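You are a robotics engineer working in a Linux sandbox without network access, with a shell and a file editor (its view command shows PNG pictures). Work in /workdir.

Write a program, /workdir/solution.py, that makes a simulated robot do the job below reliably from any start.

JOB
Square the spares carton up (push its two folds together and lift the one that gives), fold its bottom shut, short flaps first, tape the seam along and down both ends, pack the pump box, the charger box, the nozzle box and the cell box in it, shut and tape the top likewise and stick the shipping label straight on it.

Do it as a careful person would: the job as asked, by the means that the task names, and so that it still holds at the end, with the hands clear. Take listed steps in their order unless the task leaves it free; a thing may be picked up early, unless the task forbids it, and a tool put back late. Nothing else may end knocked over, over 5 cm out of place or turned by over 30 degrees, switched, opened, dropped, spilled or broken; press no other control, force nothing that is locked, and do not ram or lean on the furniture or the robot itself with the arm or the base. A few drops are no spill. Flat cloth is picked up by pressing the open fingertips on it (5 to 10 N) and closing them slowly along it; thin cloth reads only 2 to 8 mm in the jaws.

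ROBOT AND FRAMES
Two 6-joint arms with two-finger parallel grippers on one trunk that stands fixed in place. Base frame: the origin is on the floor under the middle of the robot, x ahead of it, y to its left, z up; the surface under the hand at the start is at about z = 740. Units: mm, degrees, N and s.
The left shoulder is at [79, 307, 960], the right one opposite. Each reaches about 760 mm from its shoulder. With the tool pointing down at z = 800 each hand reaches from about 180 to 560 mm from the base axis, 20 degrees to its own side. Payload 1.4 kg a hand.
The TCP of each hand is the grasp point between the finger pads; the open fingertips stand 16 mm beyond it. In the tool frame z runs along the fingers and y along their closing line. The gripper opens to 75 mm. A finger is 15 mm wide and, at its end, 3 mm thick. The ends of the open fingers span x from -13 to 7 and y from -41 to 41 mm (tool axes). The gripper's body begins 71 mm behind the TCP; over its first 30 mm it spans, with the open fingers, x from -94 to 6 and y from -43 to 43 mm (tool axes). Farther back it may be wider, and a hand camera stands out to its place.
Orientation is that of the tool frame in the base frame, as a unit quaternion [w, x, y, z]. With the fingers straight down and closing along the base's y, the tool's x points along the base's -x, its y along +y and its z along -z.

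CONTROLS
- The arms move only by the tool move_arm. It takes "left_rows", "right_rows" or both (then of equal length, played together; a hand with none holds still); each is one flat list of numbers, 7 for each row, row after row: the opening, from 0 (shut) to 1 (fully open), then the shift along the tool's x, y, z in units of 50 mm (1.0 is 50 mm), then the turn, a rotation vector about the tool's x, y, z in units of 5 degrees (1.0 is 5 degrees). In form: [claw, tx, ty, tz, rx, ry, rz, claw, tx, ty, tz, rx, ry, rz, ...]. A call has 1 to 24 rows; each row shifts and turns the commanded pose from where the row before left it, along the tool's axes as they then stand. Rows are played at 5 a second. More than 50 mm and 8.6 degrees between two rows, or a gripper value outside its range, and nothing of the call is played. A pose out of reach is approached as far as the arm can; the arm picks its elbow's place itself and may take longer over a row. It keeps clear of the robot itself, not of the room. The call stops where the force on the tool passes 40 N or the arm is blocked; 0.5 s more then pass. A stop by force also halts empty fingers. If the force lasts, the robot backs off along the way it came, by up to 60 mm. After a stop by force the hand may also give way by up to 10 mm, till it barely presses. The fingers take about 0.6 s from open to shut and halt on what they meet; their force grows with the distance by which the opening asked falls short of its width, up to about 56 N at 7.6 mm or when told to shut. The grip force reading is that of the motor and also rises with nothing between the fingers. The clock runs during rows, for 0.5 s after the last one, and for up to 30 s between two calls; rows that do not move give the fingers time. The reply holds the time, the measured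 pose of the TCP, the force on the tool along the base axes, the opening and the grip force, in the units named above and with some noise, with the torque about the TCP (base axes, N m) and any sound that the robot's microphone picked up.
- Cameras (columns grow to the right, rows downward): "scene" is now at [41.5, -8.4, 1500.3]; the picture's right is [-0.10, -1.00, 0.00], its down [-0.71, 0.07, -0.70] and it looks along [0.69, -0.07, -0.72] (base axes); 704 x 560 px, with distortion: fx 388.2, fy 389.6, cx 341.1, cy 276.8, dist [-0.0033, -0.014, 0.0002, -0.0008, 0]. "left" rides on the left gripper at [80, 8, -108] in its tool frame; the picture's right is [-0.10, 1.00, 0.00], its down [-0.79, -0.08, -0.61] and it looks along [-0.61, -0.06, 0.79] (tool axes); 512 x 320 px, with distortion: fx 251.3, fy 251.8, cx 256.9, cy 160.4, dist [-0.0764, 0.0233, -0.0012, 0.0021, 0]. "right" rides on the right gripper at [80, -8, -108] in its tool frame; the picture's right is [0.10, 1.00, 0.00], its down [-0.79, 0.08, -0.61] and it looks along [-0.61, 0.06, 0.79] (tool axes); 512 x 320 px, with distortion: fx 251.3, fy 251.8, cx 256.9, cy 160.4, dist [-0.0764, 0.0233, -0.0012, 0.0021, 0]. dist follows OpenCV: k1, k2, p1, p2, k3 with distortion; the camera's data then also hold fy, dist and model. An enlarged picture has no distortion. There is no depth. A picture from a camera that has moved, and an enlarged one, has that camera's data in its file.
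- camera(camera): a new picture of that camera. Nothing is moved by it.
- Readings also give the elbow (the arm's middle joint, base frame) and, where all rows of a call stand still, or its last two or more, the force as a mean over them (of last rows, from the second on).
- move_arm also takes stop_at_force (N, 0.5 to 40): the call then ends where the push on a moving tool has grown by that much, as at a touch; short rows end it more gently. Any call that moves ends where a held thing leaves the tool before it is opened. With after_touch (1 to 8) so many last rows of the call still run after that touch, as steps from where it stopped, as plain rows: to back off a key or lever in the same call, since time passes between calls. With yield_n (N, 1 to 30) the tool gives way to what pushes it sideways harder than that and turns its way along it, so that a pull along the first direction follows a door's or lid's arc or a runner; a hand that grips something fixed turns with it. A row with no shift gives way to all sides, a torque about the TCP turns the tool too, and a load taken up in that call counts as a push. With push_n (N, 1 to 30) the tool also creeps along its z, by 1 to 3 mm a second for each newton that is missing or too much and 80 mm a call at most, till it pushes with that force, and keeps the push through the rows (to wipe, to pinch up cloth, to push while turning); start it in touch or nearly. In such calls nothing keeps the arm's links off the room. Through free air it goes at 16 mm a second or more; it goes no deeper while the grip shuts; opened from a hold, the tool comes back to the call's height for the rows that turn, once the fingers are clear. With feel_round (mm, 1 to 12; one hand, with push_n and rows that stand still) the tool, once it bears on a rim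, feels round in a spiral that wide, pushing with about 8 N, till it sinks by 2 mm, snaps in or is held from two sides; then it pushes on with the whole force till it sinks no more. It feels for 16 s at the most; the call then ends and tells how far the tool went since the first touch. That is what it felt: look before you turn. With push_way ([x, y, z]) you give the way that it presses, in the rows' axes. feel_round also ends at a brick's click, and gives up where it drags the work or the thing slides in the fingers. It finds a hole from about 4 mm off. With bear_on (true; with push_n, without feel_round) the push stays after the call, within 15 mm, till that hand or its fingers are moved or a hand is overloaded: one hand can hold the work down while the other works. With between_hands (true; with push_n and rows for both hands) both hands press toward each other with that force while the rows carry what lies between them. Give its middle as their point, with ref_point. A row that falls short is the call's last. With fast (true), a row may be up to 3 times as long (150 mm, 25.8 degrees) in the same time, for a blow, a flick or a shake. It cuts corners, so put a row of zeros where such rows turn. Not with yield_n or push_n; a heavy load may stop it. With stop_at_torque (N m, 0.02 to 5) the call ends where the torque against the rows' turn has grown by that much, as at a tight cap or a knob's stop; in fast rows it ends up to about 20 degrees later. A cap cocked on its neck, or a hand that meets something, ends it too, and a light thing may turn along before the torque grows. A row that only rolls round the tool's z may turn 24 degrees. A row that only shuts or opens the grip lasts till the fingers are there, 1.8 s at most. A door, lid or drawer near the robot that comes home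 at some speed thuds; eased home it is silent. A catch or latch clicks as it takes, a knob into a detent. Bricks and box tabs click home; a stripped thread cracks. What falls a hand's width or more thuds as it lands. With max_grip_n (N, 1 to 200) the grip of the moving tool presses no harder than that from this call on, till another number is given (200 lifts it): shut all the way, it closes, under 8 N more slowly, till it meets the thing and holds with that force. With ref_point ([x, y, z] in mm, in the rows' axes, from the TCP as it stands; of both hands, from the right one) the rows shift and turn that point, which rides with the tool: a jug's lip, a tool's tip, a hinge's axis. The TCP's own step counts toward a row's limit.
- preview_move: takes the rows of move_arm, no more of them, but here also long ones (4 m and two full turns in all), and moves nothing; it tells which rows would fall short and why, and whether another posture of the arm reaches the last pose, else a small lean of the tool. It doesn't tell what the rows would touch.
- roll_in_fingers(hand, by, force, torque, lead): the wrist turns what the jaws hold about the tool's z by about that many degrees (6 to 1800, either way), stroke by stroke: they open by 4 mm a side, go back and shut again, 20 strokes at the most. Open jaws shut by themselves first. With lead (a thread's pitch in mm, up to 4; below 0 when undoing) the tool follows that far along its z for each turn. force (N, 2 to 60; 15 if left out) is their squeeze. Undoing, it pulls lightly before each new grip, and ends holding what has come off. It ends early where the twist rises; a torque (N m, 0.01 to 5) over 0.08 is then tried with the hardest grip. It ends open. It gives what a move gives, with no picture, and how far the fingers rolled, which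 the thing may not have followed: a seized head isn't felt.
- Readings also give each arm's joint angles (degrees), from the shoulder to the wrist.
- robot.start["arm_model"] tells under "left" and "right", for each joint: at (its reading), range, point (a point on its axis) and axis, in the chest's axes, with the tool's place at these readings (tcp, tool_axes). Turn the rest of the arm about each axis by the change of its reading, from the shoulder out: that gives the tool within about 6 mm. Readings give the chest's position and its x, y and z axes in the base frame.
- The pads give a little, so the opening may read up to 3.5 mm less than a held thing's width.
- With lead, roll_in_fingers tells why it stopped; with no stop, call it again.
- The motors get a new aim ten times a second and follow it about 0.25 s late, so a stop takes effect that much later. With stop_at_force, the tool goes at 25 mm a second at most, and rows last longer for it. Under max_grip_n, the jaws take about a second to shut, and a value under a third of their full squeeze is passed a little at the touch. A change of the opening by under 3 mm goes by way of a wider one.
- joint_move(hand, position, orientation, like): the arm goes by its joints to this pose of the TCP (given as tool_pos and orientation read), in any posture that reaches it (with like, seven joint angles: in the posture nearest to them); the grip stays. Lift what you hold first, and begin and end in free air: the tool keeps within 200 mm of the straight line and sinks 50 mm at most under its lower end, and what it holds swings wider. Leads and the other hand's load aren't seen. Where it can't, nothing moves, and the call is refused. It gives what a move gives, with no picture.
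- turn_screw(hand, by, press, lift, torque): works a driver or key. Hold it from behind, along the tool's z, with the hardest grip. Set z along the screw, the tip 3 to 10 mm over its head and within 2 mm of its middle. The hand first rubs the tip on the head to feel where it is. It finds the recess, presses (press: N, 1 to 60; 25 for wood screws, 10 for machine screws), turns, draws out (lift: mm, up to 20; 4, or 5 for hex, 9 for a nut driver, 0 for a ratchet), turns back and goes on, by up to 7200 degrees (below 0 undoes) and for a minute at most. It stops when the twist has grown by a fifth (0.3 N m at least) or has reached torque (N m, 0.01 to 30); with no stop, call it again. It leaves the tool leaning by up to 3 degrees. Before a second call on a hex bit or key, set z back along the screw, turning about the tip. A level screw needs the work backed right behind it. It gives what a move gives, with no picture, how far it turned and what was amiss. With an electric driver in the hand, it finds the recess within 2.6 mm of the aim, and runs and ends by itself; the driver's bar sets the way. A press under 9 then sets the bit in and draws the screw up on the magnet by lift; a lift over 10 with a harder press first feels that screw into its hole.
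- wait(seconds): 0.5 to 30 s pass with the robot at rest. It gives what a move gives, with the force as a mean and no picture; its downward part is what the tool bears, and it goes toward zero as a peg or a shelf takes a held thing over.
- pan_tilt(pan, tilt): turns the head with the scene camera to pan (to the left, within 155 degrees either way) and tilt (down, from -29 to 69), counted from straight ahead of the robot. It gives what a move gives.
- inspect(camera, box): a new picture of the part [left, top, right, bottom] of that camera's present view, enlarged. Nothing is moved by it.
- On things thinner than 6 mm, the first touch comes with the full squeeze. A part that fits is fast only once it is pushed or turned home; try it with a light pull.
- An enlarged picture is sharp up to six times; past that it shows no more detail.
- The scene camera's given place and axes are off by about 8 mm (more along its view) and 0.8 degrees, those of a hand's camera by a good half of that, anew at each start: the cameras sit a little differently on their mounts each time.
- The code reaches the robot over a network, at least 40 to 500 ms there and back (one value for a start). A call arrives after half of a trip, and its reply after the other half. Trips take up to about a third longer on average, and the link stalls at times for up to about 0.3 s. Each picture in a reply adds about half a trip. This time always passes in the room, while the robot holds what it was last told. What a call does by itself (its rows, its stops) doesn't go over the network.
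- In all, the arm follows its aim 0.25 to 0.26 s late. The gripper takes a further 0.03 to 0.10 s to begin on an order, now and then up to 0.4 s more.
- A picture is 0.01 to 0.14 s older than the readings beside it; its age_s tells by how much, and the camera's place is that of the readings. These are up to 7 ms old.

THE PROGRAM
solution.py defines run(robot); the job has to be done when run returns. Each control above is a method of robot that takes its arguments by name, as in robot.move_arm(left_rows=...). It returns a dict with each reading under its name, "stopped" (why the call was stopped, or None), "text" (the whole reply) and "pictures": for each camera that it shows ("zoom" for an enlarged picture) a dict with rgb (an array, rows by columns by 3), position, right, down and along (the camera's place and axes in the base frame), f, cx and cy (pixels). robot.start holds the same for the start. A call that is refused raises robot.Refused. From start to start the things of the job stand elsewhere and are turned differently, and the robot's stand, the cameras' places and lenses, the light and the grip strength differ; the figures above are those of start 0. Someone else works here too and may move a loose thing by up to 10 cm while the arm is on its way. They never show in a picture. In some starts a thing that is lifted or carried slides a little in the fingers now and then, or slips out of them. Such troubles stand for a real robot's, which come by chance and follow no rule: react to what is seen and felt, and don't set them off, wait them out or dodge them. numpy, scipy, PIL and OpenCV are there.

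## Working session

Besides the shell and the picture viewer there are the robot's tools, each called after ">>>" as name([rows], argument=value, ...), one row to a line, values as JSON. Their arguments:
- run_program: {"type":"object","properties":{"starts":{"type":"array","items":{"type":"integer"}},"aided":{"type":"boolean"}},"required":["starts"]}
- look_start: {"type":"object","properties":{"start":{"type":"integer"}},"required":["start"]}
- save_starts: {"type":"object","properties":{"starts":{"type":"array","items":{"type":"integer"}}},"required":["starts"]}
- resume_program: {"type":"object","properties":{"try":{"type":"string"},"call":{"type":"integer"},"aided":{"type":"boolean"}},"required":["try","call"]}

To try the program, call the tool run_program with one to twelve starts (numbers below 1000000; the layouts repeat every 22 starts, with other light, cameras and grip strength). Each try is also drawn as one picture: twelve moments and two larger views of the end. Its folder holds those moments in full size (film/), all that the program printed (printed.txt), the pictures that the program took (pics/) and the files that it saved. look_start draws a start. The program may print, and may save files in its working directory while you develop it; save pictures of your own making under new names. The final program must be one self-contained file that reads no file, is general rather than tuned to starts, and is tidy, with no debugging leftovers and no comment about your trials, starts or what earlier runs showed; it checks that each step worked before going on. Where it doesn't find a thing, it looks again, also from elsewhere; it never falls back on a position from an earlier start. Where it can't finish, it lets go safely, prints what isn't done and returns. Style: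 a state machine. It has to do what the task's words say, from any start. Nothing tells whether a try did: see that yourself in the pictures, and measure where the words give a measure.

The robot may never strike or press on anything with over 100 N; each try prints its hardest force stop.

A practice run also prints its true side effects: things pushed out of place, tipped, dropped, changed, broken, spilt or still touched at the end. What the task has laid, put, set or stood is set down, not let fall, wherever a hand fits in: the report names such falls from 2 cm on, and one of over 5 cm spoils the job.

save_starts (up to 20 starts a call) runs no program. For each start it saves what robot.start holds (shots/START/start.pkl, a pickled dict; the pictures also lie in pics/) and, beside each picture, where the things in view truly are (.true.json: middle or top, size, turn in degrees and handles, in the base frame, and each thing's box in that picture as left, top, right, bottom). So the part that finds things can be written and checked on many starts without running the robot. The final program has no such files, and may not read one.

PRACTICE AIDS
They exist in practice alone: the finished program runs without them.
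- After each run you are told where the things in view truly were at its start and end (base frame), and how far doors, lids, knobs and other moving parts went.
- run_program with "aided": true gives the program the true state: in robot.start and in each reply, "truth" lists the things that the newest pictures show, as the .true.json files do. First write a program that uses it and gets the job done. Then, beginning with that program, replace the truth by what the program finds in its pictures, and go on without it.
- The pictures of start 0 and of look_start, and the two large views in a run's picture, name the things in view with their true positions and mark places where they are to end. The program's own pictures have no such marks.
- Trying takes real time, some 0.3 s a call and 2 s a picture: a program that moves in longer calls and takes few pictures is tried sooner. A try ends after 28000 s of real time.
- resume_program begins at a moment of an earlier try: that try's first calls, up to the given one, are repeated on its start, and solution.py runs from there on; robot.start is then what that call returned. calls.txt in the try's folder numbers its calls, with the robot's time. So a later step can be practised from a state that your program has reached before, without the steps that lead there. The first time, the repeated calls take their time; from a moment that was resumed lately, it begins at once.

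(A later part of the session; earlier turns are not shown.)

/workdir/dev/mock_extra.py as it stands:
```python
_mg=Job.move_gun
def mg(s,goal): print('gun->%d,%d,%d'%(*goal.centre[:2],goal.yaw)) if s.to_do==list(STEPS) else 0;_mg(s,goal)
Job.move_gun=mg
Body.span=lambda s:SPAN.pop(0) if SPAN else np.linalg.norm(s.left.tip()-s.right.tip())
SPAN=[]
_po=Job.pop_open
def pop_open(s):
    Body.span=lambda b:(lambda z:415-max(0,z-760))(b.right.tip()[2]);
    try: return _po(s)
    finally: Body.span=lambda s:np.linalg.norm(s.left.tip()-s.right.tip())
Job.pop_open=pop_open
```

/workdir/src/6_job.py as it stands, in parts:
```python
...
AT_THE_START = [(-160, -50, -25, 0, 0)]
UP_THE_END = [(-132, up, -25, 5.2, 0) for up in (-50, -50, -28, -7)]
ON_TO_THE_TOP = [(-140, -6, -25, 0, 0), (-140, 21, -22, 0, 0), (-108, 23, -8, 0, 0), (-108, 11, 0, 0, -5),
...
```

```bash
cd /workdir; sed -i 's/finally: Body.span=.*/finally: Body.span=lambda s:250/; s/^Body.span=lambda s:SPAN.*/Body.span=lambda s:250/' dev/mock_extra.py; awk '/== fold_long/{f=1} f' runs/088_start2/log.txt | head -75 | cut -c1-150
```

```text
== fold_long 733
  see carton [ 417.7 -237.4] yaw 4.7 l 91 r 91 f -0 n 1 err [-2 -2  1 -2 -2  0  1]
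  plan swivel l 0.04 (-83,9)-(-83,9) r 0.42 (62,26)-(70,18)
== fold_long 778
  see carton [ 414.6 -248.1] yaw 35.4 l 91 r 91 f -1 n 2 err [-4  3  0 -2  1 -1  1]
  plan fold l 0.29 (-108,-5)-(-93,32) r 0.05 (15,19)-(20,48)
== fold_long 843
  missing ['carton']
  see carton [ 436.4 -234.7] yaw 34.0 l 91 r 91 f 50 n 50 err [-2  2  0 -2  1  8 16]
  see carton [ 436.  -234.3] yaw 34.3 l 91 r 91 f 42 n 34 err [-2  2  0 -2  1  0  0]
  plan fold l 0.37 (-100,21)-(-84,45) r 0.08 (35,36)-(52,39)
== fold_long 901
  see carton [ 437.6 -233.8] yaw 34.4 l 91 r 91 f 52 n 48 err [ 0  0  0 -2  1  1  0]
== fetch_gun 901
red[544 -602 11] == fetch_gun 932
red(0 7 2) == tape 947
  see carton [ 437.3 -233.9] yaw 34.3 l 91 r 91 f 50 n 49 err [-1  0  0 -2  1 -1  1]
  gun seen-model roller [ 5.4 -6.9  0.7] rot [-1.7 -0.5 -0.2] true-seen [-2.   1.7  6.5]
  plan hold l 0.05 (-56,47)-(-56,47)
  see carton [ 436.4 -235.2] yaw 34.4 l 91 r 91 f 90 n 90 err [-2 -1  0 -2  1  0  0]
    roll -160 -50 -25 0 0 | -0 -159 -46 | F [-0.2  0.3 -0.9] sh 0 0 0 | ao 0 -1 -2  [366.0, -283.0, 876.0] y-5
    roll -160 -50 -25 0 0 | -0 -161 -47 | F [ 0.3  0.5 -1.2] sh 0 0 0 | ao 0 -0 -4  [366.0, -283.0, 876.0] y-5
    roll -132 -50 -25 5 0 | 0 -133 -49 | F [ 0.5  5.5 -1.3] sh 0 -1 0 | ao 0 -0 -4 rip [366.0, -283.0, 876.0] y-5
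    roll -132 -50 -25 5 0 | -0 -133 -49 | F [ 0.5  5.5 -1.3] sh 0 -1 0 | ao 0 -0 -5  [366.0, -283.0, 876.0] y-5
    roll -132 -28 -25 5 0 | -0 -133 -32 | F [-0.1  5.4 -0.5] sh 0 -1 0 | ao 0 -0 -3 rip [366.0, -283.0, 876.0] y-5
    roll -132 -7 -25 5 0 | -9 -68 23 | F [ 2.2  1.2 -1.1] sh 0 -1 0 | ao 5 -0 -9 rip [366.0, -283.0, 876.0] y-5
tape: the gun is held up
== put_gun_down 1012
== check_tape 1027
  see carton [ 436.9 -234.5] yaw 34.2 l 91 r 91 f 92 n 91 err [-1  0  0 -2  0  1  1]
  tape [-0.6 -1.  -1.  -1.  -1. ]
the seam is not taped all along
== fold_long 1027
  see carton [ 437.4 -235.1] yaw 34.2 l 91 r 91 f 91 n 91 err [-1 -1  0 -2  0  1  1]
== fetch_gun 1027
red(1 7 1) == tape 1046
  see carton [ 437.1 -234.9] yaw 34.3 l 91 r 91 f 92 n 91 err [-1  0  0 -2  0  1  1]
  gun seen-model roller [ 1.1 -5.8  1.3] rot [-1.2  0.1 -0.3] true-seen [-2.3  1.7  6.9]
  plan hold l 0.05 (-56,47)-(-56,47)
  see carton [ 437.7 -234.8] yaw 34.3 l 91 r 91 f 90 n 90 err [-1 -1  0 -2  0  0  0]
    roll -160 -50 -25 0 0 | 2 -159 -45 | F [ 0.5 -0.  -0.4] sh 0 0 0 | ao -1 -1 -2  [367.0, -282.0, 876.0] y-5
    roll -160 -50 -25 0 0 | 1 -160 -48 | F [ 0.2  0.1 -0.5] sh 0 0 0 | ao -2 -0 -4  [367.0, -282.0, 876.0] y-5
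    roll -132 -50 -25 5 0 | -2 -133 -49 | F [-0.1  5.5 -1.6] sh 0 -0 0 | ao -1 -0 -4 rip [367.0, -282.0, 876.0] y-5
    roll -132 -50 -25 5 0 | -1 -132 -49 | F [-0.   5.5 -1.4] sh 0 -0 0 | ao -0 -0 -4  [367.0, -282.0, 876.0] y-5
    roll -132 -28 -25 5 0 | -0 -132 -34 | F [-1.4  5.2 -0.3] sh 0 -0 0 | ao -0 -0 -2 rip [367.0, -282.0, 876.0] y-5
    roll -132 -7 -25 5 0 | -8 -72 21 | F [ 1.   1.4 -1.2] sh 0 -0 0 | ao 4 -0 -8 rip [367.0, -282.0, 876.0] y-5
tape: the gun is held up
== put_gun_down 1110
== check_tape 1124
  see carton [ 438.9 -234. ] yaw 33.8 l 91 r 91 f 92 n 91 err [ 0  0  0 -2  0  1  1]
  tape [-0.6 -1.  -1.  -1.  -1. ]
the seam is not taped all along
== fold_long 1124
  see carton [ 438.9 -234.4] yaw 34.0 l 91 r 91 f 92 n 91 err [ 0  0  0 -2  0  2  0]
== fetch_gun 1124
red(-0 7 2) == tape 1143
  see carton [ 438.7 -234.4] yaw 34.2 l 91 r 91 f 92 n 91 err [ 0  0  0 -2  0  1  1]
  gun seen-model roller [ 1.7 -6.7  0.7] rot [-1.5  0.  -0.2] true-seen [-2.3  1.3  6.1]
  plan hold l 0.05 (-56,47)-(-56,47)
  see carton [ 438.8 -235.2] yaw 34.3 l 91 r 91 f 90 n 90 err [-2 -2  0 -2  0  0  0]
    roll -160 -50 -25 0 0 | 2 -159 -46 | F [-0.6  0.1 -0.7] sh 0 0 0 | ao -1 -1 -2  [369.0, -282.0, 876.0] y-5
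    roll -160 -50 -25 0 0 | 2 -159 -46 | F [-0.7  0.1 -0.9] sh 0 0 0 | ao -2 -1 -4  [369.0, -282.0, 876.0] y-5
    roll -132 -50 -25 5 0 | -2 -133 -48 | F [ 0.6  5.4 -1.6] sh 0 -0 0 | ao -1 -1 -5 rip [369.0, -282.0, 876.0] y-5
    roll -132 -50 -25 5 0 | -1 -133 -50 | F [ 0.4  5.4 -1.4] sh 0 -1 0 | ao -1 -1 -5  [369.0, -282.0, 876.0] y-5
    roll -132 -28 -25 5 0 | -0 -133 -32 | F [-0.5  5.2 -0.5] sh 0 -1 0 | ao -0 -1 -3 rip [369.0, -282.0, 876.0] y-5
    roll -132 -7 -25 5 0 | -10 -70 20 | F [ 2.3  1.2 -0.7] sh 0 -1 0 | ao 5 -1 -9 rip [369.0, -282.0, 876.0] y-5
    roll -140 -6 -25 0 0 | 5 -137 -7 | F [ 1.7 -0.  -0.8] sh 0 -1 0 | ao 2 -3 -9  [369.0, -282.0, 876.0] y-5
    roll -140 21 -22 0 0 | 4 -142 14 | F [-1.6  0.  -0.8] sh 0 -1 0 | ao 1 -2 -5  [369.0, -282.0, 876.0] y-5
    roll -108 23 -8 0 0 | 1 -111 21 | F [ 0.1 -0.  -1. ] sh 0 -1 0 | ao 0 -1 -4  [369.0, -282.0, 876.0] y-5
    roll -108 11 0 0 -5 | -4 -109 3 | F [ 0.2 -0.2 -4.8] sh 0 -1 -7 | ao 2 -1 -4  [369.0, -282.0, 876.0] y-5
    roll -108 11 0 0 -8 | 2 -110 2 | F [ 0.4 -0.2 -8.4] sh 0 -1 -8 | ao 1 -1 -4  [369.0, -282.0, 876.0] y-5
    roll -80 11 0 0 -8 | 4 -99 2 | F [ 0.1  0.6 -7.8] sh 0 -1 -9 | ao -1 5 -4 rip [369.0, -282.0, 876.0] y-5
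    roll -50 11 0 0 -8 | 4 -63 3 | F [-0.5  0.6 -7.5] sh 0 -1 -8 | ao -3 11 -4 rip [369.0, -282.0, 876.0] y-5
  plan  l 0.94 (-111,21)-(-111,21)
    roll -15 11 0 0 -8 | 1 -20 3 | F [ 0.   0.5 -7.9] sh 0 -1 -8 | ao -3 13 -4 rip [366.0, -284.0, 876.0] y-5
```

```bash
cd /workdir; for f in runs/08[058]_start*/log.txt; do a=$(grep "roll -50 11\|roll 132 -50" $f | sed 's/.*sh \([^|]*\)|.*/\1/' | awk '{printf "(%s %s) ",$2,$3}'); b=$(grep "roll -132 -7 " $f | awk '{printf "[%s %s] ",$9,$10}'); c=$(grep "gun seen-model" $f | sed 's/.*true-seen//' | tr -d '\n'); [ -n "$a" ] && echo $(dirname $f | cut -c6-) $a $b $c; done
```

```text
080_start10 (10 -6) (-5 -5) [-120 -8] [-0.3 -2.4 4.8]
080_start101 (6 -3) (4 -5) (-4 -5) [-126 -8] [-128 -8] [ 4.8 -4.8 1.4] [ 4.1 -2.9 3.3]
080_start103 (4 -6) (-4 -3) [-128 -3] [ 2.1 -1.6 4.2]
080_start2 (6 -9) (-8 -6) [-126 -11] [-2.2 2.1 6.8]
080_start21 (13 -4) (-1 -19) [-118 -7] [-3.5 4.3 3.7]
080_start6 (13 -7) (12 -7) (10 -8) (13 -9) [-117 -7] [-119 -8] [-122 -9] [-117 -8] [5.8 2.4 4.7] [6.4 1.7 4.1] [5.2 3.6 5.9] [5.6 3.5 6.2]
085_start0 (-1 -7) [-129 -2] [3.4 1.1 2.7] [3.3 0.6 4.1] [2.6 0.9 3.6] [ 3.7 -0.1 2.9] [3.1 1.7 5.3]
085_start100 (0 -2) (-2 -2) (1 -2) (-1 -3) [-130 -8] [-131 -10] [-1.6 0.2 3.1] [-0.9 -2.3 0.8]
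085_start101 (2 -5) (-3 -4) (2 -5) (-3 -5) [-130 -10] [-129 -10] [ 4.1 -3.9 1.9] [ 5.2 -4.9 2.2]
085_start102 (-0 -7) (-9 -6) (-0 -6) (-5 -5) [-131 -6] [-132 -10] [-5.6 -0.6 6.3] [-4.6 -2.4 4.9]
085_start103 (-0 -9) (-9 -6) (2 -7) (-5 -5) [-73 21] [-128 -6] [ 2. -2.2 7. ] [ 3.9 -2.5 5.1]
085_start3 (2 -4) (-3 -4) (2 -6) (-5 -5) [-130 -10] [-130 -11] [12.7 -4.7 2.9] [13.6 -1.9 3.5]
085_start5 (2 -4) (-2 -5) (1 -6) (-2 -6) [-128 -8] [-131 -11] [ 3.4 -3.3 1.9] [ 3. -3.9 3.7]
085_start6 (3 -5) (-2 -5) [-126 -4] [5.5 2.8 3.9]
088_start0 (3 -3) (-3 -2) (0 -7) (-5 -6) [-123 -6] [-132 -10] [2.6 0.8 4.5] [3.5 0.3 5.8]
088_start2 (-1 -8) (-7 -6) (-1 -7) (-5 -5) [-68 23] [-72 21] [-70 20] [-134 -9] [-2. 1.7 6.5] [-2.3 1.7 6.9] [-2.3 1.3 6.1] [-2.4 1.3 5.3]
088_start3 (1 -6) (-4 -5) (1 -6) (-3 -5) [-131 -12] [-131 -8] [12.7 -2.9 3.6] [14. -1.9 4. ]
088_start6 (4 -6) (-3 -5) (3 -6) (-1 -6) [-126 -10] [-128 -11] [5.8 1.8 3.6] [8.5 1.7 2.9]
```

```bash
cd /workdir; sed -i 's/for up in (-50, -50, -28, -7)\]/for up in (-50, -50, -33, -16)]/' src/6_job.py; grep -n "^UP_THE_END" src/6_job.py; python3 dev/build.py VERBOSE=pop RECOVER=6 LOOKS=True
```

```text
26:UP_THE_END = [(-132, up, -25, 5.2, 0) for up in (-50, -50, -33, -16)]
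```

>>> run_program(starts=[4,5,7,8,9,10,11,14,17,21], aided=true)

```text
start 4: the program ran to its end; ended at 797 s after 408 calls; force stops 4, the hardest at 42 N; side effects: sp carton front top is still touched; picture: runs/092_start4/film.png
truly, at the start (base frame, mm): spares carton middle [346.0, -161.0, 742.0], turned -79.0 degrees; pump box middle [272.0, 39.0, 757.0], turned -68.0 degrees; spares carton inside top [302.0, -169.0, 828.0], turned -79.0 degrees; charger box middle [419.0, 122.0, 757.0], turned -94.0 degrees; nozzle box middle [417.0, 27.0, 754.0], turned 23.0 degrees; cell box middle [304.0, 132.0, 751.0], turned 8.0 degrees; shipping label middle [610.0, 112.0, 815.0], turned -112.0 degrees; spares carton back wall middle [377.0, -328.0, 752.0], turned to 178.0 degrees (shut 90.0, open 0.0); spares carton left wall middle [339.0, -127.0, 749.0], turned to 2.0 degrees (shut 90.0, open 0.0); spares carton back bottom flap middle [285.0, -345.0, 752.0], turned to 0.0 degrees (shut 90.0, open 0.0); spares carton front bottom flap middle [254.0, -178.0, 742.0], turned to 0.0 degrees (shut 90.0, open 0.0); spares carton left bottom flap middle [251.0, -143.0, 749.0], turned to 0.0 degrees (shut 90.0, open 0.0); spares carton back top flap middle [469.0, -311.0, 752.0], turned to 0.0 degrees (shut 90.0, open 0.0); spares carton front top flap middle [438.0, -144.0, 742.0], turned to 0.0 degrees (shut 90.0, open 0.0); spares carton left top flap middle [428.0, -110.0, 749.0], turned to 0.0 degrees (shut 90.0, open 0.0); carton leaflet middle [635.0, -226.0, 873.0], turned -91.0 degrees
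truly, at the end (base frame, mm): spares carton middle [332.0, -236.0, 747.0], turned -82.0 degrees; pump box middle [272.0, 39.0, 757.0], turned -68.0 degrees; spares carton inside top [288.0, -246.0, 833.0], turned -82.0 degrees; charger box middle [419.0, 122.0, 757.0], turned -94.0 degrees; nozzle box middle [417.0, 27.0, 754.0], turned 23.0 degrees; cell box middle [304.0, 132.0, 751.0], turned 8.0 degrees; shipping label middle [610.0, 112.0, 815.0], turned -112.0 degrees; spares carton back top flap middle [449.0, -391.0, 751.0], turned to 0.2 degrees (shut 90.0, open 0.0); spares carton left top flap middle [416.0, -189.0, 756.0], turned to 0.0 degrees (shut 90.0, open 0.0); spares carton back wall middle [356.0, -405.0, 751.0], turned to 178.0 degrees (shut 90.0, open 0.0); spares carton left wall middle [327.0, -202.0, 755.0], turned to 2.0 degrees (shut 90.0, open 0.0); spares carton front top flap middle [425.0, -223.0, 748.0], turned to -0.1 degrees (shut 90.0, open 0.0); red tape gun middle [252.0, -498.0, 778.0], turned 58.0 degrees; spares carton back bottom flap middle [263.0, -418.0, 750.0], turned to -0.0 degrees (shut 90.0, open 0.0); spares carton left bottom flap middle [238.0, -215.0, 755.0], turned to 0.0 degrees (shut 90.0, open 0.0); spares carton front bottom flap middle [239.0, -250.0, 747.0], turned to 0.3 degrees (shut 90.0, open 0.0)
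truly, parts that move: spares carton back wall turns from 90 (shut) to 0 (open) degrees: 178 at the start, 178 to 178 on the way, 178 at the end; spares carton left wall turns from 90 (shut) to 0 (open) degrees: 2 at the start, 2 to 2 on the way, 2 at the end; spares carton back bottom flap turns from 90 (shut) to 0 (open) degrees: 0 at the start, 0 to 0.4 on the way, -0 at the end; spares carton front bottom flap turns from 90 (shut) to 0 (open) degrees: 0 at the start, 0 to 0.3 on the way, 0.3 at the end; spares carton left bottom flap turns from 90 (shut) to 0 (open) degrees: 0 at the start, 0 to 0 on the way, 0 at the end; spares carton back top flap turns from 90 (shut) to 0 (open) degrees: 0 at the start, 0 to 0.2 on the way, 0.2 at the end; spares carton front top flap turns from 90 (shut) to 0 (open) degrees: 0 at the start, -0.1 to 0 on the way, -0.1 at the end; spares carton left top flap turns from 90 (shut) to 0 (open) degrees: 0 at the start, 0 to 0 on the way, 0 at the end
345 pop_open: the gun is in the way
413 pop_open: stopped in row 7 (left hand): the force on the tool passed i
459 pop_open: stopped in row 6 (left hand): the force on the tool passed i
505 pop_open: stopped in row 6 (left hand): the force on the tool passed i
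626 pop_open: a finger has slipped off its fold
678 pop_open: stopped in row 13 (left hand): the force on the tool passed 
730 pop_open: a finger has slipped off its fold
796 pop_open: a finger has slipped off its fold
796 HALT

start 5: the program ran to its end; ended at 593 s after 363 calls; force stops 5, the hardest at 43 N; side effects: none; picture: runs/092_start5/film.png
truly, at the start (base frame, mm): spares carton middle [476.0, -155.0, 742.0], turned -78.0 degrees; pump box middle [446.0, 77.0, 757.0], turned -155.0 degrees; spares carton inside top [433.0, -165.0, 828.0], turned -78.0 degrees; charger box middle [613.0, 42.0, 757.0], turned -143.0 degrees; nozzle box middle [620.0, 143.0, 754.0], turned -100.0 degrees; cell box middle [541.0, 159.0, 751.0], turned -22.0 degrees; shipping label middle [789.0, 113.0, 815.0], turned -88.0 degrees; spares carton left bottom flap middle [381.0, -140.0, 749.0], turned to 0.0 degrees (shut 90.0, open 0.0); spares carton front bottom flap middle [385.0, -175.0, 742.0], turned to 0.0 degrees (shut 90.0, open 0.0); spares carton left wall middle [469.0, -121.0, 749.0], turned to 2.0 degrees (shut 90.0, open 0.0); spares carton back bottom flap middle [421.0, -341.0, 752.0], turned to 0.0 degrees (shut 90.0, open 0.0); folded teal t-shirt middle [407.0, 396.0, 769.0], turned -89.0 degrees; folded teal t-shirt middle [415.0, 387.0, 749.0], turned -91.0 degrees; spares carton left top flap middle [557.0, -101.0, 749.0], turned to 0.0 degrees (shut 90.0, open 0.0); spares carton back wall middle [513.0, -321.0, 752.0], turned to 178.0 degrees (shut 90.0, open 0.0); spares carton front top flap middle [568.0, -135.0, 742.0], turned to 0.0 degrees (shut 90.0, open 0.0)
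truly, at the end (base frame, mm): spares carton middle [442.0, -9.0, 742.0], turned -83.0 degrees; pump box middle [470.0, 133.0, 757.0], turned -176.0 degrees; spares carton inside top [398.0, -15.0, 828.0], turned -83.0 degrees; charger box middle [622.0, 45.0, 757.0], turned -143.0 degrees; nozzle box middle [620.0, 143.0, 754.0], turned -100.0 degrees; cell box middle [543.0, 164.0, 751.0], turned -28.0 degrees; shipping label middle [789.0, 113.0, 815.0], turned -88.0 degrees; spares carton right wall middle [468.0, -213.0, 748.0], turned to 4.4 degrees (shut 90.0, open 0.0); spares carton right bottom flap middle [379.0, -224.0, 748.0], turned to -0.1 degrees (shut 90.0, open 0.0); spares carton left bottom flap middle [348.0, 14.0, 752.0], turned to 0.0 degrees (shut 90.0, open 0.0); spares carton left wall middle [438.0, 26.0, 752.0], turned to 4.4 degrees (shut 90.0, open 0.0); spares carton back wall middle [463.0, -178.0, 759.0], turned to 175.6 degrees (shut 90.0, open 0.0); spares carton back bottom flap middle [370.0, -189.0, 759.0], turned to 0.0 degrees (shut 90.0, open 0.0); spares carton front bottom flap middle [349.0, -21.0, 742.0], turned to 0.1 degrees (shut 90.0, open 0.0); spares carton back top flap middle [556.0, -166.0, 759.0], turned to 0.0 degrees (shut 90.0, open 0.0); spares carton left top flap middle [527.0, 37.0, 752.0], turned to 0.0 degrees (shut 90.0, open 0.0)
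truly, parts that move: spares carton left bottom flap turns from 90 (shut) to 0 (open) degrees: 0 at the start, 0 to 0 on the way, 0 at the end; spares carton front bottom flap turns from 90 (shut) to 0 (open) degrees: 0 at the start, 0 to 0.2 on the way, 0.1 at the end; spares carton left wall turns from 90 (shut) to 0 (open) degrees: 2 at the start, 2 to 7.6 on the way, 4.4 at the end; spares carton back bottom flap turns from 90 (shut) to 0 (open) degrees: 0 at the start, 0 to 0 on the way, 0 at the end; spares carton left top flap turns from 90 (shut) to 0 (open) degrees: 0 at the start, 0 to 0 on the way, 0 at the end; spares carton back wall turns from 90 (shut) to 0 (open) degrees: 178 at the start, 172.4 to 178 on the way, 175.6 at the end; spares carton front top flap turns from 90 (shut) to 0 (open) degrees: 0 at the start, 0 to 0.1 on the way, 0 at the end; spares carton back top flap turns from 90 (shut) to 0 (open) degrees: 0 at the start, 0 to 0 on the way, 0 at the end
330 pop_open: stopped in row 13 (left hand): the force on the tool passed 
376 pop_open: a finger has slipped off its fold
423 pop_open: stopped in row 3 (left hand): the force on the tool passed i
465 pop_open: stopped in row 7 (left hand): the force on the tool passed i
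509 pop_open: a finger has slipped off its fold
553 pop_open: stopped in row 6 (left hand): the force on the tool passed i
592 pop_open: stopped in row 6 (left hand): the force on the tool passed i
592 HALT

start 7: the program ran to its end; ended at 2293 s after 1047 calls; force stops 0; side effects: none; picture: runs/092_start7/film.png
truly, at the start (base frame, mm): spares carton middle [485.0, -156.0, 742.0], turned -90.0 degrees; pump box middle [362.0, 126.0, 757.0], turned -85.0 degrees; spares carton inside top [440.0, -156.0, 828.0], turned -90.0 degrees; charger box middle [546.0, 121.0, 757.0], turned 160.0 degrees; nozzle box middle [429.0, 11.0, 754.0], turned 168.0 degrees; cell box middle [443.0, 107.0, 751.0], turned 118.0 degrees; shipping label middle [703.0, 136.0, 815.0], turned -119.0 degrees; folded teal t-shirt middle [357.0, 396.0, 769.0], turned -89.0 degrees; folded teal t-shirt middle [365.0, 387.0, 749.0], turned -91.0 degrees; spares carton left bottom flap middle [395.0, -121.0, 749.0], turned to 0.0 degrees (shut 90.0, open 0.0); spares carton front bottom flap middle [391.0, -156.0, 742.0], turned to 0.0 degrees (shut 90.0, open 0.0); spares carton left wall middle [485.0, -121.0, 749.0], turned to 2.0 degrees (shut 90.0, open 0.0); spares carton back bottom flap middle [391.0, -326.0, 752.0], turned to 0.0 degrees (shut 90.0, open 0.0); spares carton back wall middle [485.0, -326.0, 752.0], turned to 178.0 degrees (shut 90.0, open 0.0); spares carton left top flap middle [575.0, -121.0, 749.0], turned to 0.0 degrees (shut 90.0, open 0.0); spares carton front top flap middle [579.0, -156.0, 742.0], turned to 0.0 degrees (shut 90.0, open 0.0)
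truly, at the end (base frame, mm): spares carton middle [481.0, -127.0, 792.0], turned -59.0 degrees; pump box middle [463.0, -142.0, 764.0], turned -61.0 degrees; charger box middle [357.0, -204.0, 764.0], turned 120.0 degrees; nozzle box middle [412.0, -170.0, 757.0], turned 122.0 degrees; cell box middle [411.0, -170.0, 782.0], turned 120.0 degrees; shipping label middle [449.0, -159.0, 845.0], turned -149.0 degrees; folded teal t-shirt middle [357.0, 396.0, 769.0], turned -89.0 degrees; folded teal t-shirt middle [365.0, 387.0, 749.0], turned -91.0 degrees
truly, parts that move: spares carton left bottom flap turns from 90 (shut) to 0 (open) degrees: 0 at the start, 0 to 151.8 on the way, 89.7 at the end; spares carton front bottom flap turns from 90 (shut) to 0 (open) degrees: 0 at the start, 0 to 90.3 on the way, 90 at the end; spares carton left wall turns from 90 (shut) to 0 (open) degrees: 2 at the start, 2 to 135 on the way, 88.1 at the end; spares carton back bottom flap turns from 90 (shut) to 0 (open) degrees: 0 at the start, 0 to 90.3 on the way, 89.9 at the end; spares carton back wall turns from 90 (shut) to 0 (open) degrees: 178 at the start, 45 to 178 on the way, 91.9 at the end; spares carton left top flap turns from 90 (shut) to 0 (open) degrees: 0 at the start, 0 to 155.4 on the way, 90.3 at the end; spares carton front top flap turns from 90 (shut) to 0 (open) degrees: 0 at the start, -0.9 to 90.3 on the way, 90.3 at the end; spares carton back top flap turns from 90 (shut) to 0 (open) degrees: 0 at the start, -0.7 to 90.4 on the way, 89.8 at the end
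2289 The job is done.

start 8: the program ran to its end; ended at 1075 s after 526 calls; force stops 0; side effects: none; picture: runs/092_start8/film.png
truly, at the start (base frame, mm): spares carton middle [404.0, -274.0, 742.0], turned -86.0 degrees; pump box middle [347.0, -13.0, 757.0], turned 74.0 degrees; spares carton inside top [360.0, -278.0, 828.0], turned -86.0 degrees; charger box middle [539.0, -60.0, 757.0], turned -71.0 degrees; nozzle box middle [573.0, 29.0, 754.0], turned 173.0 degrees; cell box middle [432.0, -56.0, 751.0], turned 47.0 degrees; shipping label middle [731.0, 32.0, 815.0], turned -89.0 degrees; spares carton left bottom flap middle [312.0, -246.0, 749.0], turned to 0.0 degrees (shut 90.0, open 0.0); spares carton front bottom flap middle [311.0, -282.0, 742.0], turned to 0.0 degrees (shut 90.0, open 0.0); folded teal t-shirt middle [357.0, 296.0, 769.0], turned -89.0 degrees; spares carton left wall middle [401.0, -239.0, 749.0], turned to 2.0 degrees (shut 90.0, open 0.0); folded teal t-shirt middle [365.0, 287.0, 749.0], turned -91.0 degrees; spares carton left top flap middle [491.0, -232.0, 749.0], turned to 0.0 degrees (shut 90.0, open 0.0); spares carton back bottom flap middle [324.0, -451.0, 752.0], turned to 0.0 degrees (shut 90.0, open 0.0); spares carton front top flap middle [498.0, -267.0, 742.0], turned to 0.0 degrees (shut 90.0, open 0.0); spares carton back wall middle [417.0, -444.0, 752.0], turned to 178.0 degrees (shut 90.0, open 0.0)
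truly, at the end (base frame, mm): spares carton middle [282.0, -346.0, 876.0], turned -65.0 degrees; pump box middle [347.0, -13.0, 757.0], turned 74.0 degrees; spares carton inside top [360.0, -310.0, 921.0], turned -65.0 degrees; charger box middle [539.0, -60.0, 757.0], turned -71.0 degrees; nozzle box middle [573.0, 29.0, 754.0], turned 173.0 degrees; cell box middle [432.0, -56.0, 751.0], turned 47.0 degrees; shipping label middle [731.0, 32.0, 815.0], turned -89.0 degrees; spares carton front bottom flap middle [305.0, -335.0, 961.0], turned to 37.8 degrees (shut 90.0, open 0.0); spares carton right wall middle [413.0, -423.0, 876.0], turned to 87.7 degrees (shut 90.0, open 0.0); spares carton right bottom flap middle [396.0, -383.0, 921.0], turned to 92.7 degrees (shut 90.0, open 0.0); spares carton front top flap middle [282.0, -346.0, 783.0], turned to 0.3 degrees (shut 90.0, open 0.0); spares carton right top flap middle [413.0, -423.0, 787.0], turned to -0.0 degrees (shut 90.0, open 0.0); spares carton left bottom flap middle [327.0, -242.0, 921.0], turned to 92.6 degrees (shut 90.0, open 0.0)
truly, parts that move: spares carton left bottom flap turns from 90 (shut) to 0 (open) degrees: 0 at the start, 0 to 155.4 on the way, 92.6 at the end; spares carton front bottom flap turns from 90 (shut) to 0 (open) degrees: 0 at the start, 0 to 70.6 on the way, 37.8 at the end; spares carton left wall turns from 90 (shut) to 0 (open) degrees: 2 at the start, 2 to 135 on the way, 87.7 at the end; spares carton left top flap turns from 90 (shut) to 0 (open) degrees: 0 at the start, 0 to 0.2 on the way, 0.2 at the end; spares carton back bottom flap turns from 90 (shut) to 0 (open) degrees: 0 at the start, 0 to 14.6 on the way, 1.5 at the end; spares carton front top flap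 turns from 90 (shut) to 0 (open) degrees: 0 at the start, 0 to 7.5 on the way, 0.3 at the end; spares carton back wall turns from 90 (shut) to 0 (open) degrees: 178 at the start, 45 to 178 on the way, 92.3 at the end; spares carton back top flap turns from 90 (shut) to 0 (open) degrees: 0 at the start, -1.6 to 1.6 on the way, 0.3 at the end
1074 too many fold_long

start 9: the program ran to its end; ended at 595 s after 341 calls; force stops 6, the hardest at 40 N; side effects: none; picture: runs/092_start9/film.png
truly, at the start (base frame, mm): pump box middle [515.0, -22.0, 757.0], turned -8.0 degrees; spares carton inside top [454.0, -201.0, 828.0], turned -95.0 degrees; charger box middle [648.0, -14.0, 757.0], turned 31.0 degrees; nozzle box middle [414.0, 59.0, 754.0], turned -49.0 degrees; cell box middle [587.0, 92.0, 751.0], turned -128.0 degrees; shipping label middle [773.0, 66.0, 815.0], turned -94.0 degrees; spares carton front bottom flap middle [405.0, -197.0, 742.0], turned to 0.0 degrees (shut 90.0, open 0.0); spares carton left bottom flap middle [412.0, -162.0, 749.0], turned to 0.0 degrees (shut 90.0, open 0.0); folded teal t-shirt middle [407.0, 346.0, 769.0], turned -89.0 degrees; spares carton back bottom flap middle [390.0, -366.0, 752.0], turned to 0.0 degrees (shut 90.0, open 0.0); folded teal t-shirt middle [415.0, 337.0, 749.0], turned -91.0 degrees; spares carton left wall middle [502.0, -170.0, 749.0], turned to 2.0 degrees (shut 90.0, open 0.0); spares carton back wall middle [484.0, -374.0, 752.0], turned to 178.0 degrees (shut 90.0, open 0.0); spares carton left top flap middle [591.0, -178.0, 749.0], turned to 0.0 degrees (shut 90.0, open 0.0); spares carton front top flap middle [592.0, -213.0, 742.0], turned to 0.0 degrees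 (shut 90.0, open 0.0); spares carton back top flap middle [577.0, -383.0, 752.0], turned to 0.0 degrees (shut 90.0, open 0.0)
truly, at the end (base frame, mm): spares carton middle [499.0, -205.0, 742.0], turned -95.0 degrees; pump box middle [515.0, -22.0, 757.0], turned -8.0 degrees; spares carton inside top [454.0, -201.0, 828.0], turned -95.0 degrees; charger box middle [648.0, -14.0, 757.0], turned 31.0 degrees; nozzle box middle [465.0, 67.0, 754.0], turned -57.0 degrees; cell box middle [587.0, 92.0, 751.0], turned -128.0 degrees; shipping label middle [773.0, 66.0, 815.0], turned -94.0 degrees; spares carton right bottom flap middle [391.0, -401.0, 745.0], turned to -0.0 degrees (shut 90.0, open 0.0); spares carton left bottom flap middle [412.0, -162.0, 749.0], turned to 0.0 degrees (shut 90.0, open 0.0); spares carton right wall middle [481.0, -410.0, 745.0], turned to 2.0 degrees (shut 90.0, open 0.0); spares carton back bottom flap middle [390.0, -366.0, 752.0], turned to 0.0 degrees (shut 90.0, open 0.0); spares carton left wall middle [502.0, -170.0, 749.0], turned to 2.0 degrees (shut 90.0, open 0.0); spares carton back wall middle [484.0, -374.0, 752.0], turned to 178.0 degrees (shut 90.0, open 0.0); spares carton front bottom flap middle [405.0, -197.0, 742.0], turned to 0.0 degrees (shut 90.0, open 0.0); spares carton left top flap middle [591.0, -178.0, 749.0], turned to 0.0 degrees (shut 90.0, open 0.0); spares carton back top flap middle [577.0, -383.0, 752.0], turned to 0.0 degrees (shut 90.0, open 0.0)
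truly, parts that move: spares carton front bottom flap turns from 90 (shut) to 0 (open) degrees: 0 at the start, 0 to 0 on the way, 0 at the end; spares carton left bottom flap turns from 90 (shut) to 0 (open) degrees: 0 at the start, 0 to 0 on the way, 0 at the end; spares carton back bottom flap turns from 90 (shut) to 0 (open) degrees: 0 at the start, 0 to 0 on the way, 0 at the end; spares carton left wall turns from 90 (shut) to 0 (open) degrees: 2 at the start, 2 to 2 on the way, 2 at the end; spares carton back wall turns from 90 (shut) to 0 (open) degrees: 178 at the start, 178 to 178 on the way, 178 at the end; spares carton left top flap turns from 90 (shut) to 0 (open) degrees: 0 at the start, 0 to 0 on the way, 0 at the end; spares carton front top flap turns from 90 (shut) to 0 (open) degrees: 0 at the start, 0 to 0 on the way, 0 at the end; spares carton back top flap turns from 90 (shut) to 0 (open) degrees: 0 at the start, 0 to 0 on the way, 0 at the end
199 calibrate_on_table: the nozzle is no longer where it was
365 pop_open: stopped in row 6 (left hand): the force on the tool passed i
411 pop_open: stopped in row 4 (left hand): the force on the tool passed i
457 pop_open: stopped in row 4 (left hand): the force on the tool passed i
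503 pop_open: stopped in row 7 (left hand): the force on the tool passed i
549 pop_open: stopped in row 4 (left hand): the force on the tool passed i
594 pop_open: stopped in row 3 (left hand): the force on the tool passed i
594 HALT

start 10: the program ran to its end; ended at 2376 s after 1086 calls; force stops 0; side effects: none; picture: runs/092_start10/film.png
truly, at the start (base frame, mm): pump box middle [433.0, 227.0, 757.0], turned -172.0 degrees; spares carton inside top [437.0, -133.0, 828.0], turned -89.0 degrees; charger box middle [617.0, 149.0, 757.0], turned 107.0 degrees; nozzle box middle [447.0, 84.0, 754.0], turned -84.0 degrees; cell box middle [374.0, 46.0, 751.0], turned -9.0 degrees; shipping label middle [708.0, 193.0, 815.0], turned -88.0 degrees; folded teal t-shirt middle [357.0, 446.0, 769.0], turned -89.0 degrees; folded teal t-shirt middle [365.0, 437.0, 749.0], turned -91.0 degrees; spares carton left bottom flap middle [391.0, -98.0, 749.0], turned to 0.0 degrees (shut 90.0, open 0.0); spares carton front bottom flap middle [388.0, -134.0, 742.0], turned to 0.0 degrees (shut 90.0, open 0.0); spares carton back bottom flap middle [390.0, -304.0, 752.0], turned to 0.0 degrees (shut 90.0, open 0.0); spares carton left wall middle [481.0, -97.0, 749.0], turned to 2.0 degrees (shut 90.0, open 0.0); spares carton back wall middle [484.0, -302.0, 752.0], turned to 178.0 degrees (shut 90.0, open 0.0); spares carton left top flap middle [571.0, -96.0, 749.0], turned to 0.0 degrees (shut 90.0, open 0.0); spares carton front top flap middle [575.0, -131.0, 742.0], turned to 0.0 degrees (shut 90.0, open 0.0); spares carton back top flap middle [578.0, -301.0, 752.0], turned to 0.0 degrees (shut 90.0, open 0.0)
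truly, at the end (base frame, mm): spares carton middle [509.0, -103.0, 792.0], turned -56.0 degrees; pump box middle [492.0, -114.0, 764.0], turned 124.0 degrees; charger box middle [387.0, -181.0, 764.0], turned 122.0 degrees; nozzle box middle [441.0, -147.0, 757.0], turned -56.0 degrees; shipping label middle [472.0, -131.0, 845.0], turned -146.0 degrees; folded teal t-shirt middle [357.0, 446.0, 769.0], turned -89.0 degrees; folded teal t-shirt middle [365.0, 437.0, 749.0], turned -91.0 degrees
truly, parts that move: spares carton left bottom flap turns from 90 (shut) to 0 (open) degrees: 0 at the start, 0 to 156.9 on the way, 89.7 at the end; spares carton front bottom flap turns from 90 (shut) to 0 (open) degrees: 0 at the start, -1.4 to 90.5 on the way, 90 at the end; spares carton back bottom flap turns from 90 (shut) to 0 (open) degrees: 0 at the start, -1.5 to 90.4 on the way, 90 at the end; spares carton left wall turns from 90 (shut) to 0 (open) degrees: 2 at the start, 2 to 135 on the way, 90 at the end; spares carton back wall turns from 90 (shut) to 0 (open) degrees: 178 at the start, 45 to 178 on the way, 90 at the end; spares carton left top flap turns from 90 (shut) to 0 (open) degrees: 0 at the start, 0 to 155.3 on the way, 92.8 at the end; spares carton front top flap turns from 90 (shut) to 0 (open) degrees: 0 at the start, -0.2 to 90.4 on the way, 90.4 at the end; spares carton back top flap turns from 90 (shut) to 0 (open) degrees: 0 at the start, -1.4 to 90.4 on the way, 89.9 at the end
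318 pop_open: the gun is in the way
423 raise_walls: the cell is in the way
464 raise_walls: the nozzle is in the way
2372 The job is done.

start 11: the program ran to its end; ended at 2392 s after 1127 calls; force stops 0; side effects: none; picture: runs/092_start11/film.png
truly, at the start (base frame, mm): spares carton middle [446.0, -67.0, 742.0], turned -93.0 degrees; pump box middle [380.0, 151.0, 757.0], turned -86.0 degrees; spares carton inside top [402.0, -65.0, 828.0], turned -93.0 degrees; charger box middle [372.0, 266.0, 757.0], turned 177.0 degrees; nozzle box middle [568.0, 101.0, 754.0], turned 37.0 degrees; cell box middle [487.0, 194.0, 751.0], turned -74.0 degrees; shipping label middle [677.0, 198.0, 815.0], turned -91.0 degrees; spares carton left bottom flap middle [359.0, -27.0, 749.0], turned to 0.0 degrees (shut 90.0, open 0.0); spares carton front bottom flap middle [353.0, -62.0, 742.0], turned to 0.0 degrees (shut 90.0, open 0.0); spares carton left wall middle [448.0, -32.0, 749.0], turned to 2.0 degrees (shut 90.0, open 0.0); spares carton back bottom flap middle [343.0, -232.0, 752.0], turned to 0.0 degrees (shut 90.0, open 0.0); spares carton back wall middle [437.0, -237.0, 752.0], turned to 178.0 degrees (shut 90.0, open 0.0); spares carton left top flap middle [538.0, -37.0, 749.0], turned to 0.0 degrees (shut 90.0, open 0.0); spares carton front top flap middle [540.0, -73.0, 742.0], turned to 0.0 degrees (shut 90.0, open 0.0); folded teal t-shirt middle [357.0, 496.0, 769.0], turned -89.0 degrees; folded teal t-shirt middle [365.0, 487.0, 749.0], turned -91.0 degrees
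truly, at the end (base frame, mm): spares carton middle [501.0, -106.0, 792.0], turned -55.0 degrees; pump box middle [483.0, -114.0, 764.0], turned -55.0 degrees; spares carton inside top [430.0, -155.0, 748.0], turned -55.0 degrees; charger box middle [377.0, -182.0, 764.0], turned 125.0 degrees; nozzle box middle [433.0, -147.0, 759.0], turned -56.0 degrees; cell box middle [433.0, -149.0, 784.0], turned -55.0 degrees; shipping label middle [469.0, -134.0, 845.0], turned -145.0 degrees; folded teal t-shirt middle [357.0, 496.0, 769.0], turned -89.0 degrees; folded teal t-shirt middle [365.0, 487.0, 749.0], turned -91.0 degrees
truly, parts that move: spares carton left bottom flap turns from 90 (shut) to 0 (open) degrees: 0 at the start, 0 to 156.3 on the way, 89.7 at the end; spares carton front bottom flap turns from 90 (shut) to 0 (open) degrees: 0 at the start, 0 to 90.3 on the way, 90 at the end; spares carton left wall turns from 90 (shut) to 0 (open) degrees: 2 at the start, 2 to 135 on the way, 91.6 at the end; spares carton back bottom flap turns from 90 (shut) to 0 (open) degrees: 0 at the start, 0 to 90.3 on the way, 89.9 at the end; spares carton back wall turns from 90 (shut) to 0 (open) degrees: 178 at the start, 45 to 178 on the way, 88.4 at the end; spares carton left top flap turns from 90 (shut) to 0 (open) degrees: 0 at the start, 0 to 154.2 on the way, 91.4 at the end; spares carton front top flap turns from 90 (shut) to 0 (open) degrees: 0 at the start, 0 to 90.4 on the way, 90.3 at the end; spares carton back top flap turns from 90 (shut) to 0 (open) degrees: 0 at the start, -1.5 to 90.3 on the way, 89.8 at the end
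218 calibrate_on_table: the nozzle is no longer where it was
1488 pack: something is in the way inside the carton
2389 The job is done.

start 14: the program ran to its end; ended at 2112 s after 1039 calls; force stops 0; side effects: none; picture: runs/092_start14/film.png
truly, at the start (base frame, mm): pump box middle [415.0, 69.0, 757.0], turned -79.0 degrees; spares carton inside top [430.0, -150.0, 828.0], turned -90.0 degrees; charger box middle [602.0, 46.0, 757.0], turned 127.0 degrees; nozzle box middle [491.0, 30.0, 754.0], turned 74.0 degrees; cell box middle [488.0, 152.0, 751.0], turned 69.0 degrees; shipping label middle [715.0, 60.0, 815.0], turned -90.0 degrees; folded teal t-shirt middle [357.0, 396.0, 769.0], turned -89.0 degrees; spares carton front bottom flap middle [381.0, -150.0, 742.0], turned to 0.0 degrees (shut 90.0, open 0.0); folded teal t-shirt middle [365.0, 387.0, 749.0], turned -91.0 degrees; spares carton left bottom flap middle [385.0, -115.0, 749.0], turned to 0.0 degrees (shut 90.0, open 0.0); spares carton back bottom flap middle [381.0, -320.0, 752.0], turned to 0.0 degrees (shut 90.0, open 0.0); spares carton left wall middle [475.0, -115.0, 749.0], turned to 2.0 degrees (shut 90.0, open 0.0); spares carton back wall middle [475.0, -320.0, 752.0], turned to 178.0 degrees (shut 90.0, open 0.0); spares carton front top flap middle [569.0, -150.0, 742.0], turned to 0.0 degrees (shut 90.0, open 0.0); spares carton left top flap middle [565.0, -115.0, 749.0], turned to 0.0 degrees (shut 90.0, open 0.0); spares carton back top flap middle [569.0, -320.0, 752.0], turned to 0.0 degrees (shut 90.0, open 0.0)
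truly, at the end (base frame, mm): spares carton middle [491.0, -111.0, 792.0], turned -54.0 degrees; pump box middle [474.0, -122.0, 764.0], turned -54.0 degrees; charger box middle [371.0, -198.0, 764.0], turned 126.0 degrees; nozzle box middle [426.0, -156.0, 757.0], turned 125.0 degrees; cell box middle [423.0, -157.0, 782.0], turned 125.0 degrees; shipping label middle [459.0, -143.0, 845.0], turned -144.0 degrees; folded teal t-shirt middle [357.0, 396.0, 769.0], turned -89.0 degrees; folded teal t-shirt middle [365.0, 387.0, 749.0], turned -91.0 degrees
truly, parts that move: spares carton front bottom flap turns from 90 (shut) to 0 (open) degrees: 0 at the start, 0 to 90.4 on the way, 90 at the end; spares carton left bottom flap turns from 90 (shut) to 0 (open) degrees: 0 at the start, 0 to 156 on the way, 89.7 at the end; spares carton back bottom flap turns from 90 (shut) to 0 (open) degrees: 0 at the start, 0 to 90.3 on the way, 90 at the end; spares carton left wall turns from 90 (shut) to 0 (open) degrees: 2 at the start, 2 to 135 on the way, 91.2 at the end; spares carton back wall turns from 90 (shut) to 0 (open) degrees: 178 at the start, 45 to 178 on the way, 88.8 at the end; spares carton front top flap turns from 90 (shut) to 0 (open) degrees: 0 at the start, 0 to 90.3 on the way, 90.3 at the end; spares carton left top flap turns from 90 (shut) to 0 (open) degrees: 0 at the start, 0 to 154.7 on the way, 90 at the end; spares carton back top flap turns from 90 (shut) to 0 (open) degrees: 0 at the start, -3 to 90.3 on the way, 89.8 at the end
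346 raise_walls: the pump is in the way
384 raise_walls: the nozzle is in the way
2109 The job is done.

start 17: the program ran to its end; ended at 2385 s after 1059 calls; force stops 0; side effects: none; picture: runs/092_start17/film.png
truly, at the start (base frame, mm): spares carton middle [328.0, -101.0, 742.0], turned -90.0 degrees; pump box middle [280.0, 138.0, 757.0], turned -121.0 degrees; spares carton inside top [283.0, -101.0, 828.0], turned -90.0 degrees; charger box middle [456.0, 62.0, 757.0], turned 167.0 degrees; nozzle box middle [468.0, 203.0, 754.0], turned 171.0 degrees; cell box middle [380.0, 177.0, 751.0], turned 54.0 degrees; shipping label middle [609.0, 188.0, 815.0], turned -85.0 degrees; spares carton left wall middle [328.0, -66.0, 749.0], turned to 2.0 degrees (shut 90.0, open 0.0); spares carton left bottom flap middle [238.0, -66.0, 749.0], turned to 0.0 degrees (shut 90.0, open 0.0); spares carton front bottom flap middle [234.0, -101.0, 742.0], turned to 0.0 degrees (shut 90.0, open 0.0); spares carton left top flap middle [418.0, -66.0, 749.0], turned to 0.0 degrees (shut 90.0, open 0.0); spares carton front top flap middle [422.0, -101.0, 742.0], turned to 0.0 degrees (shut 90.0, open 0.0); spares carton back wall middle [328.0, -271.0, 752.0], turned to 178.0 degrees (shut 90.0, open 0.0); spares carton back bottom flap middle [234.0, -271.0, 752.0], turned to 0.0 degrees (shut 90.0, open 0.0); spares carton back top flap middle [422.0, -271.0, 752.0], turned to 0.0 degrees (shut 90.0, open 0.0); carton leaflet middle [629.0, -168.0, 873.0], turned -92.0 degrees
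truly, at the end (base frame, mm): spares carton middle [415.0, -106.0, 792.0], turned -61.0 degrees; pump box middle [397.0, -115.0, 764.0], turned -61.0 degrees; spares carton inside top [339.0, -147.0, 748.0], turned -61.0 degrees; charger box middle [287.0, -174.0, 764.0], turned 120.0 degrees; nozzle box middle [342.0, -144.0, 759.0], turned 119.0 degrees; cell box middle [342.0, -142.0, 784.0], turned 120.0 degrees; shipping label middle [378.0, -125.0, 845.0], turned -152.0 degrees; folded teal t-shirt middle [257.0, 446.0, 769.0], turned -89.0 degrees; folded teal t-shirt middle [265.0, 437.0, 749.0], turned -91.0 degrees
truly, parts that move: spares carton left wall turns from 90 (shut) to 0 (open) degrees: 2 at the start, 2 to 135 on the way, 91.7 at the end; spares carton left bottom flap turns from 90 (shut) to 0 (open) degrees: 0 at the start, 0 to 156.2 on the way, 89.7 at the end; spares carton front bottom flap turns from 90 (shut) to 0 (open) degrees: 0 at the start, -3.6 to 90.3 on the way, 90 at the end; spares carton left top flap turns from 90 (shut) to 0 (open) degrees: 0 at the start, -0.2 to 155.2 on the way, 92.1 at the end; spares carton front top flap turns from 90 (shut) to 0 (open) degrees: 0 at the start, 0 to 90.4 on the way, 90.3 at the end; spares carton back wall turns from 90 (shut) to 0 (open) degrees: 178 at the start, 45 to 178 on the way, 88.3 at the end; spares carton back bottom flap turns from 90 (shut) to 0 (open) degrees: 0 at the start, -3.2 to 90.4 on the way, 90 at the end; spares carton back top flap turns from 90 (shut) to 0 (open) degrees: 0 at the start, -2.9 to 90.4 on the way, 89.8 at the end
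2382 The job is done.

start 21: the program ran to its end; ended at 2348 s after 1119 calls; force stops 0; side effects: none; picture: runs/092_start21/film.png
truly, at the start (base frame, mm): spares carton middle [525.0, -100.0, 742.0], turned -90.0 degrees; pump box middle [388.0, 175.0, 757.0], turned -94.0 degrees; spares carton inside top [480.0, -100.0, 828.0], turned -90.0 degrees; charger box middle [671.0, 106.0, 757.0], turned -120.0 degrees; nozzle box middle [568.0, 151.0, 754.0], turned 22.0 degrees; cell box middle [504.0, 62.0, 751.0], turned 119.0 degrees; shipping label middle [765.0, 110.0, 815.0], turned -90.0 degrees; spares carton front bottom flap middle [431.0, -100.0, 742.0], turned to 0.0 degrees (shut 90.0, open 0.0); spares carton left bottom flap middle [435.0, -65.0, 749.0], turned to 0.0 degrees (shut 90.0, open 0.0); spares carton back bottom flap middle [431.0, -270.0, 752.0], turned to 0.0 degrees (shut 90.0, open 0.0); folded teal t-shirt middle [407.0, 446.0, 769.0], turned -89.0 degrees; folded teal t-shirt middle [415.0, 437.0, 749.0], turned -91.0 degrees; spares carton left wall middle [525.0, -65.0, 749.0], turned to 2.0 degrees (shut 90.0, open 0.0); spares carton back wall middle [525.0, -270.0, 752.0], turned to 178.0 degrees (shut 90.0, open 0.0); spares carton left top flap middle [615.0, -65.0, 749.0], turned to 0.0 degrees (shut 90.0, open 0.0); spares carton front top flap middle [619.0, -100.0, 742.0], turned to 0.0 degrees (shut 90.0, open 0.0)
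truly, at the end (base frame, mm): spares carton middle [512.0, -97.0, 792.0], turned -52.0 degrees; pump box middle [495.0, -111.0, 764.0], turned 126.0 degrees; spares carton inside top [444.0, -151.0, 748.0], turned -52.0 degrees; charger box middle [398.0, -187.0, 764.0], turned 130.0 degrees; nozzle box middle [448.0, -146.0, 757.0], turned 127.0 degrees; cell box middle [446.0, -145.0, 782.0], turned 128.0 degrees; shipping label middle [481.0, -128.0, 845.0], turned -142.0 degrees; folded teal t-shirt middle [407.0, 446.0, 769.0], turned -89.0 degrees; folded teal t-shirt middle [415.0, 437.0, 749.0], turned -91.0 degrees; door middle [-200.0, -922.0, 999.0], turned to 0.0 degrees (shut 0.0, open 100.0)
truly, parts that move: spares carton front bottom flap turns from 90 (shut) to 0 (open) degrees: 0 at the start, -2.1 to 90.4 on the way, 90 at the end; spares carton left bottom flap turns from 90 (shut) to 0 (open) degrees: 0 at the start, 0 to 148.5 on the way, 89.7 at the end; spares carton back bottom flap turns from 90 (shut) to 0 (open) degrees: 0 at the start, -2 to 90.4 on the way, 89.9 at the end; spares carton left wall turns from 90 (shut) to 0 (open) degrees: 2 at the start, 2 to 135 on the way, 90.6 at the end; spares carton back wall turns from 90 (shut) to 0 (open) degrees: 178 at the start, 45 to 178 on the way, 89.4 at the end; spares carton left top flap turns from 90 (shut) to 0 (open) degrees: 0 at the start, 0 to 154.8 on the way, 92.1 at the end; spares carton front top flap turns from 90 (shut) to 0 (open) degrees: 0 at the start, -0.5 to 90.5 on the way, 90.4 at the end; spares carton back top flap turns from 90 (shut) to 0 (open) degrees: 0 at the start, -1.6 to 90.4 on the way, 89.9 at the end
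2346 The job is done.
```

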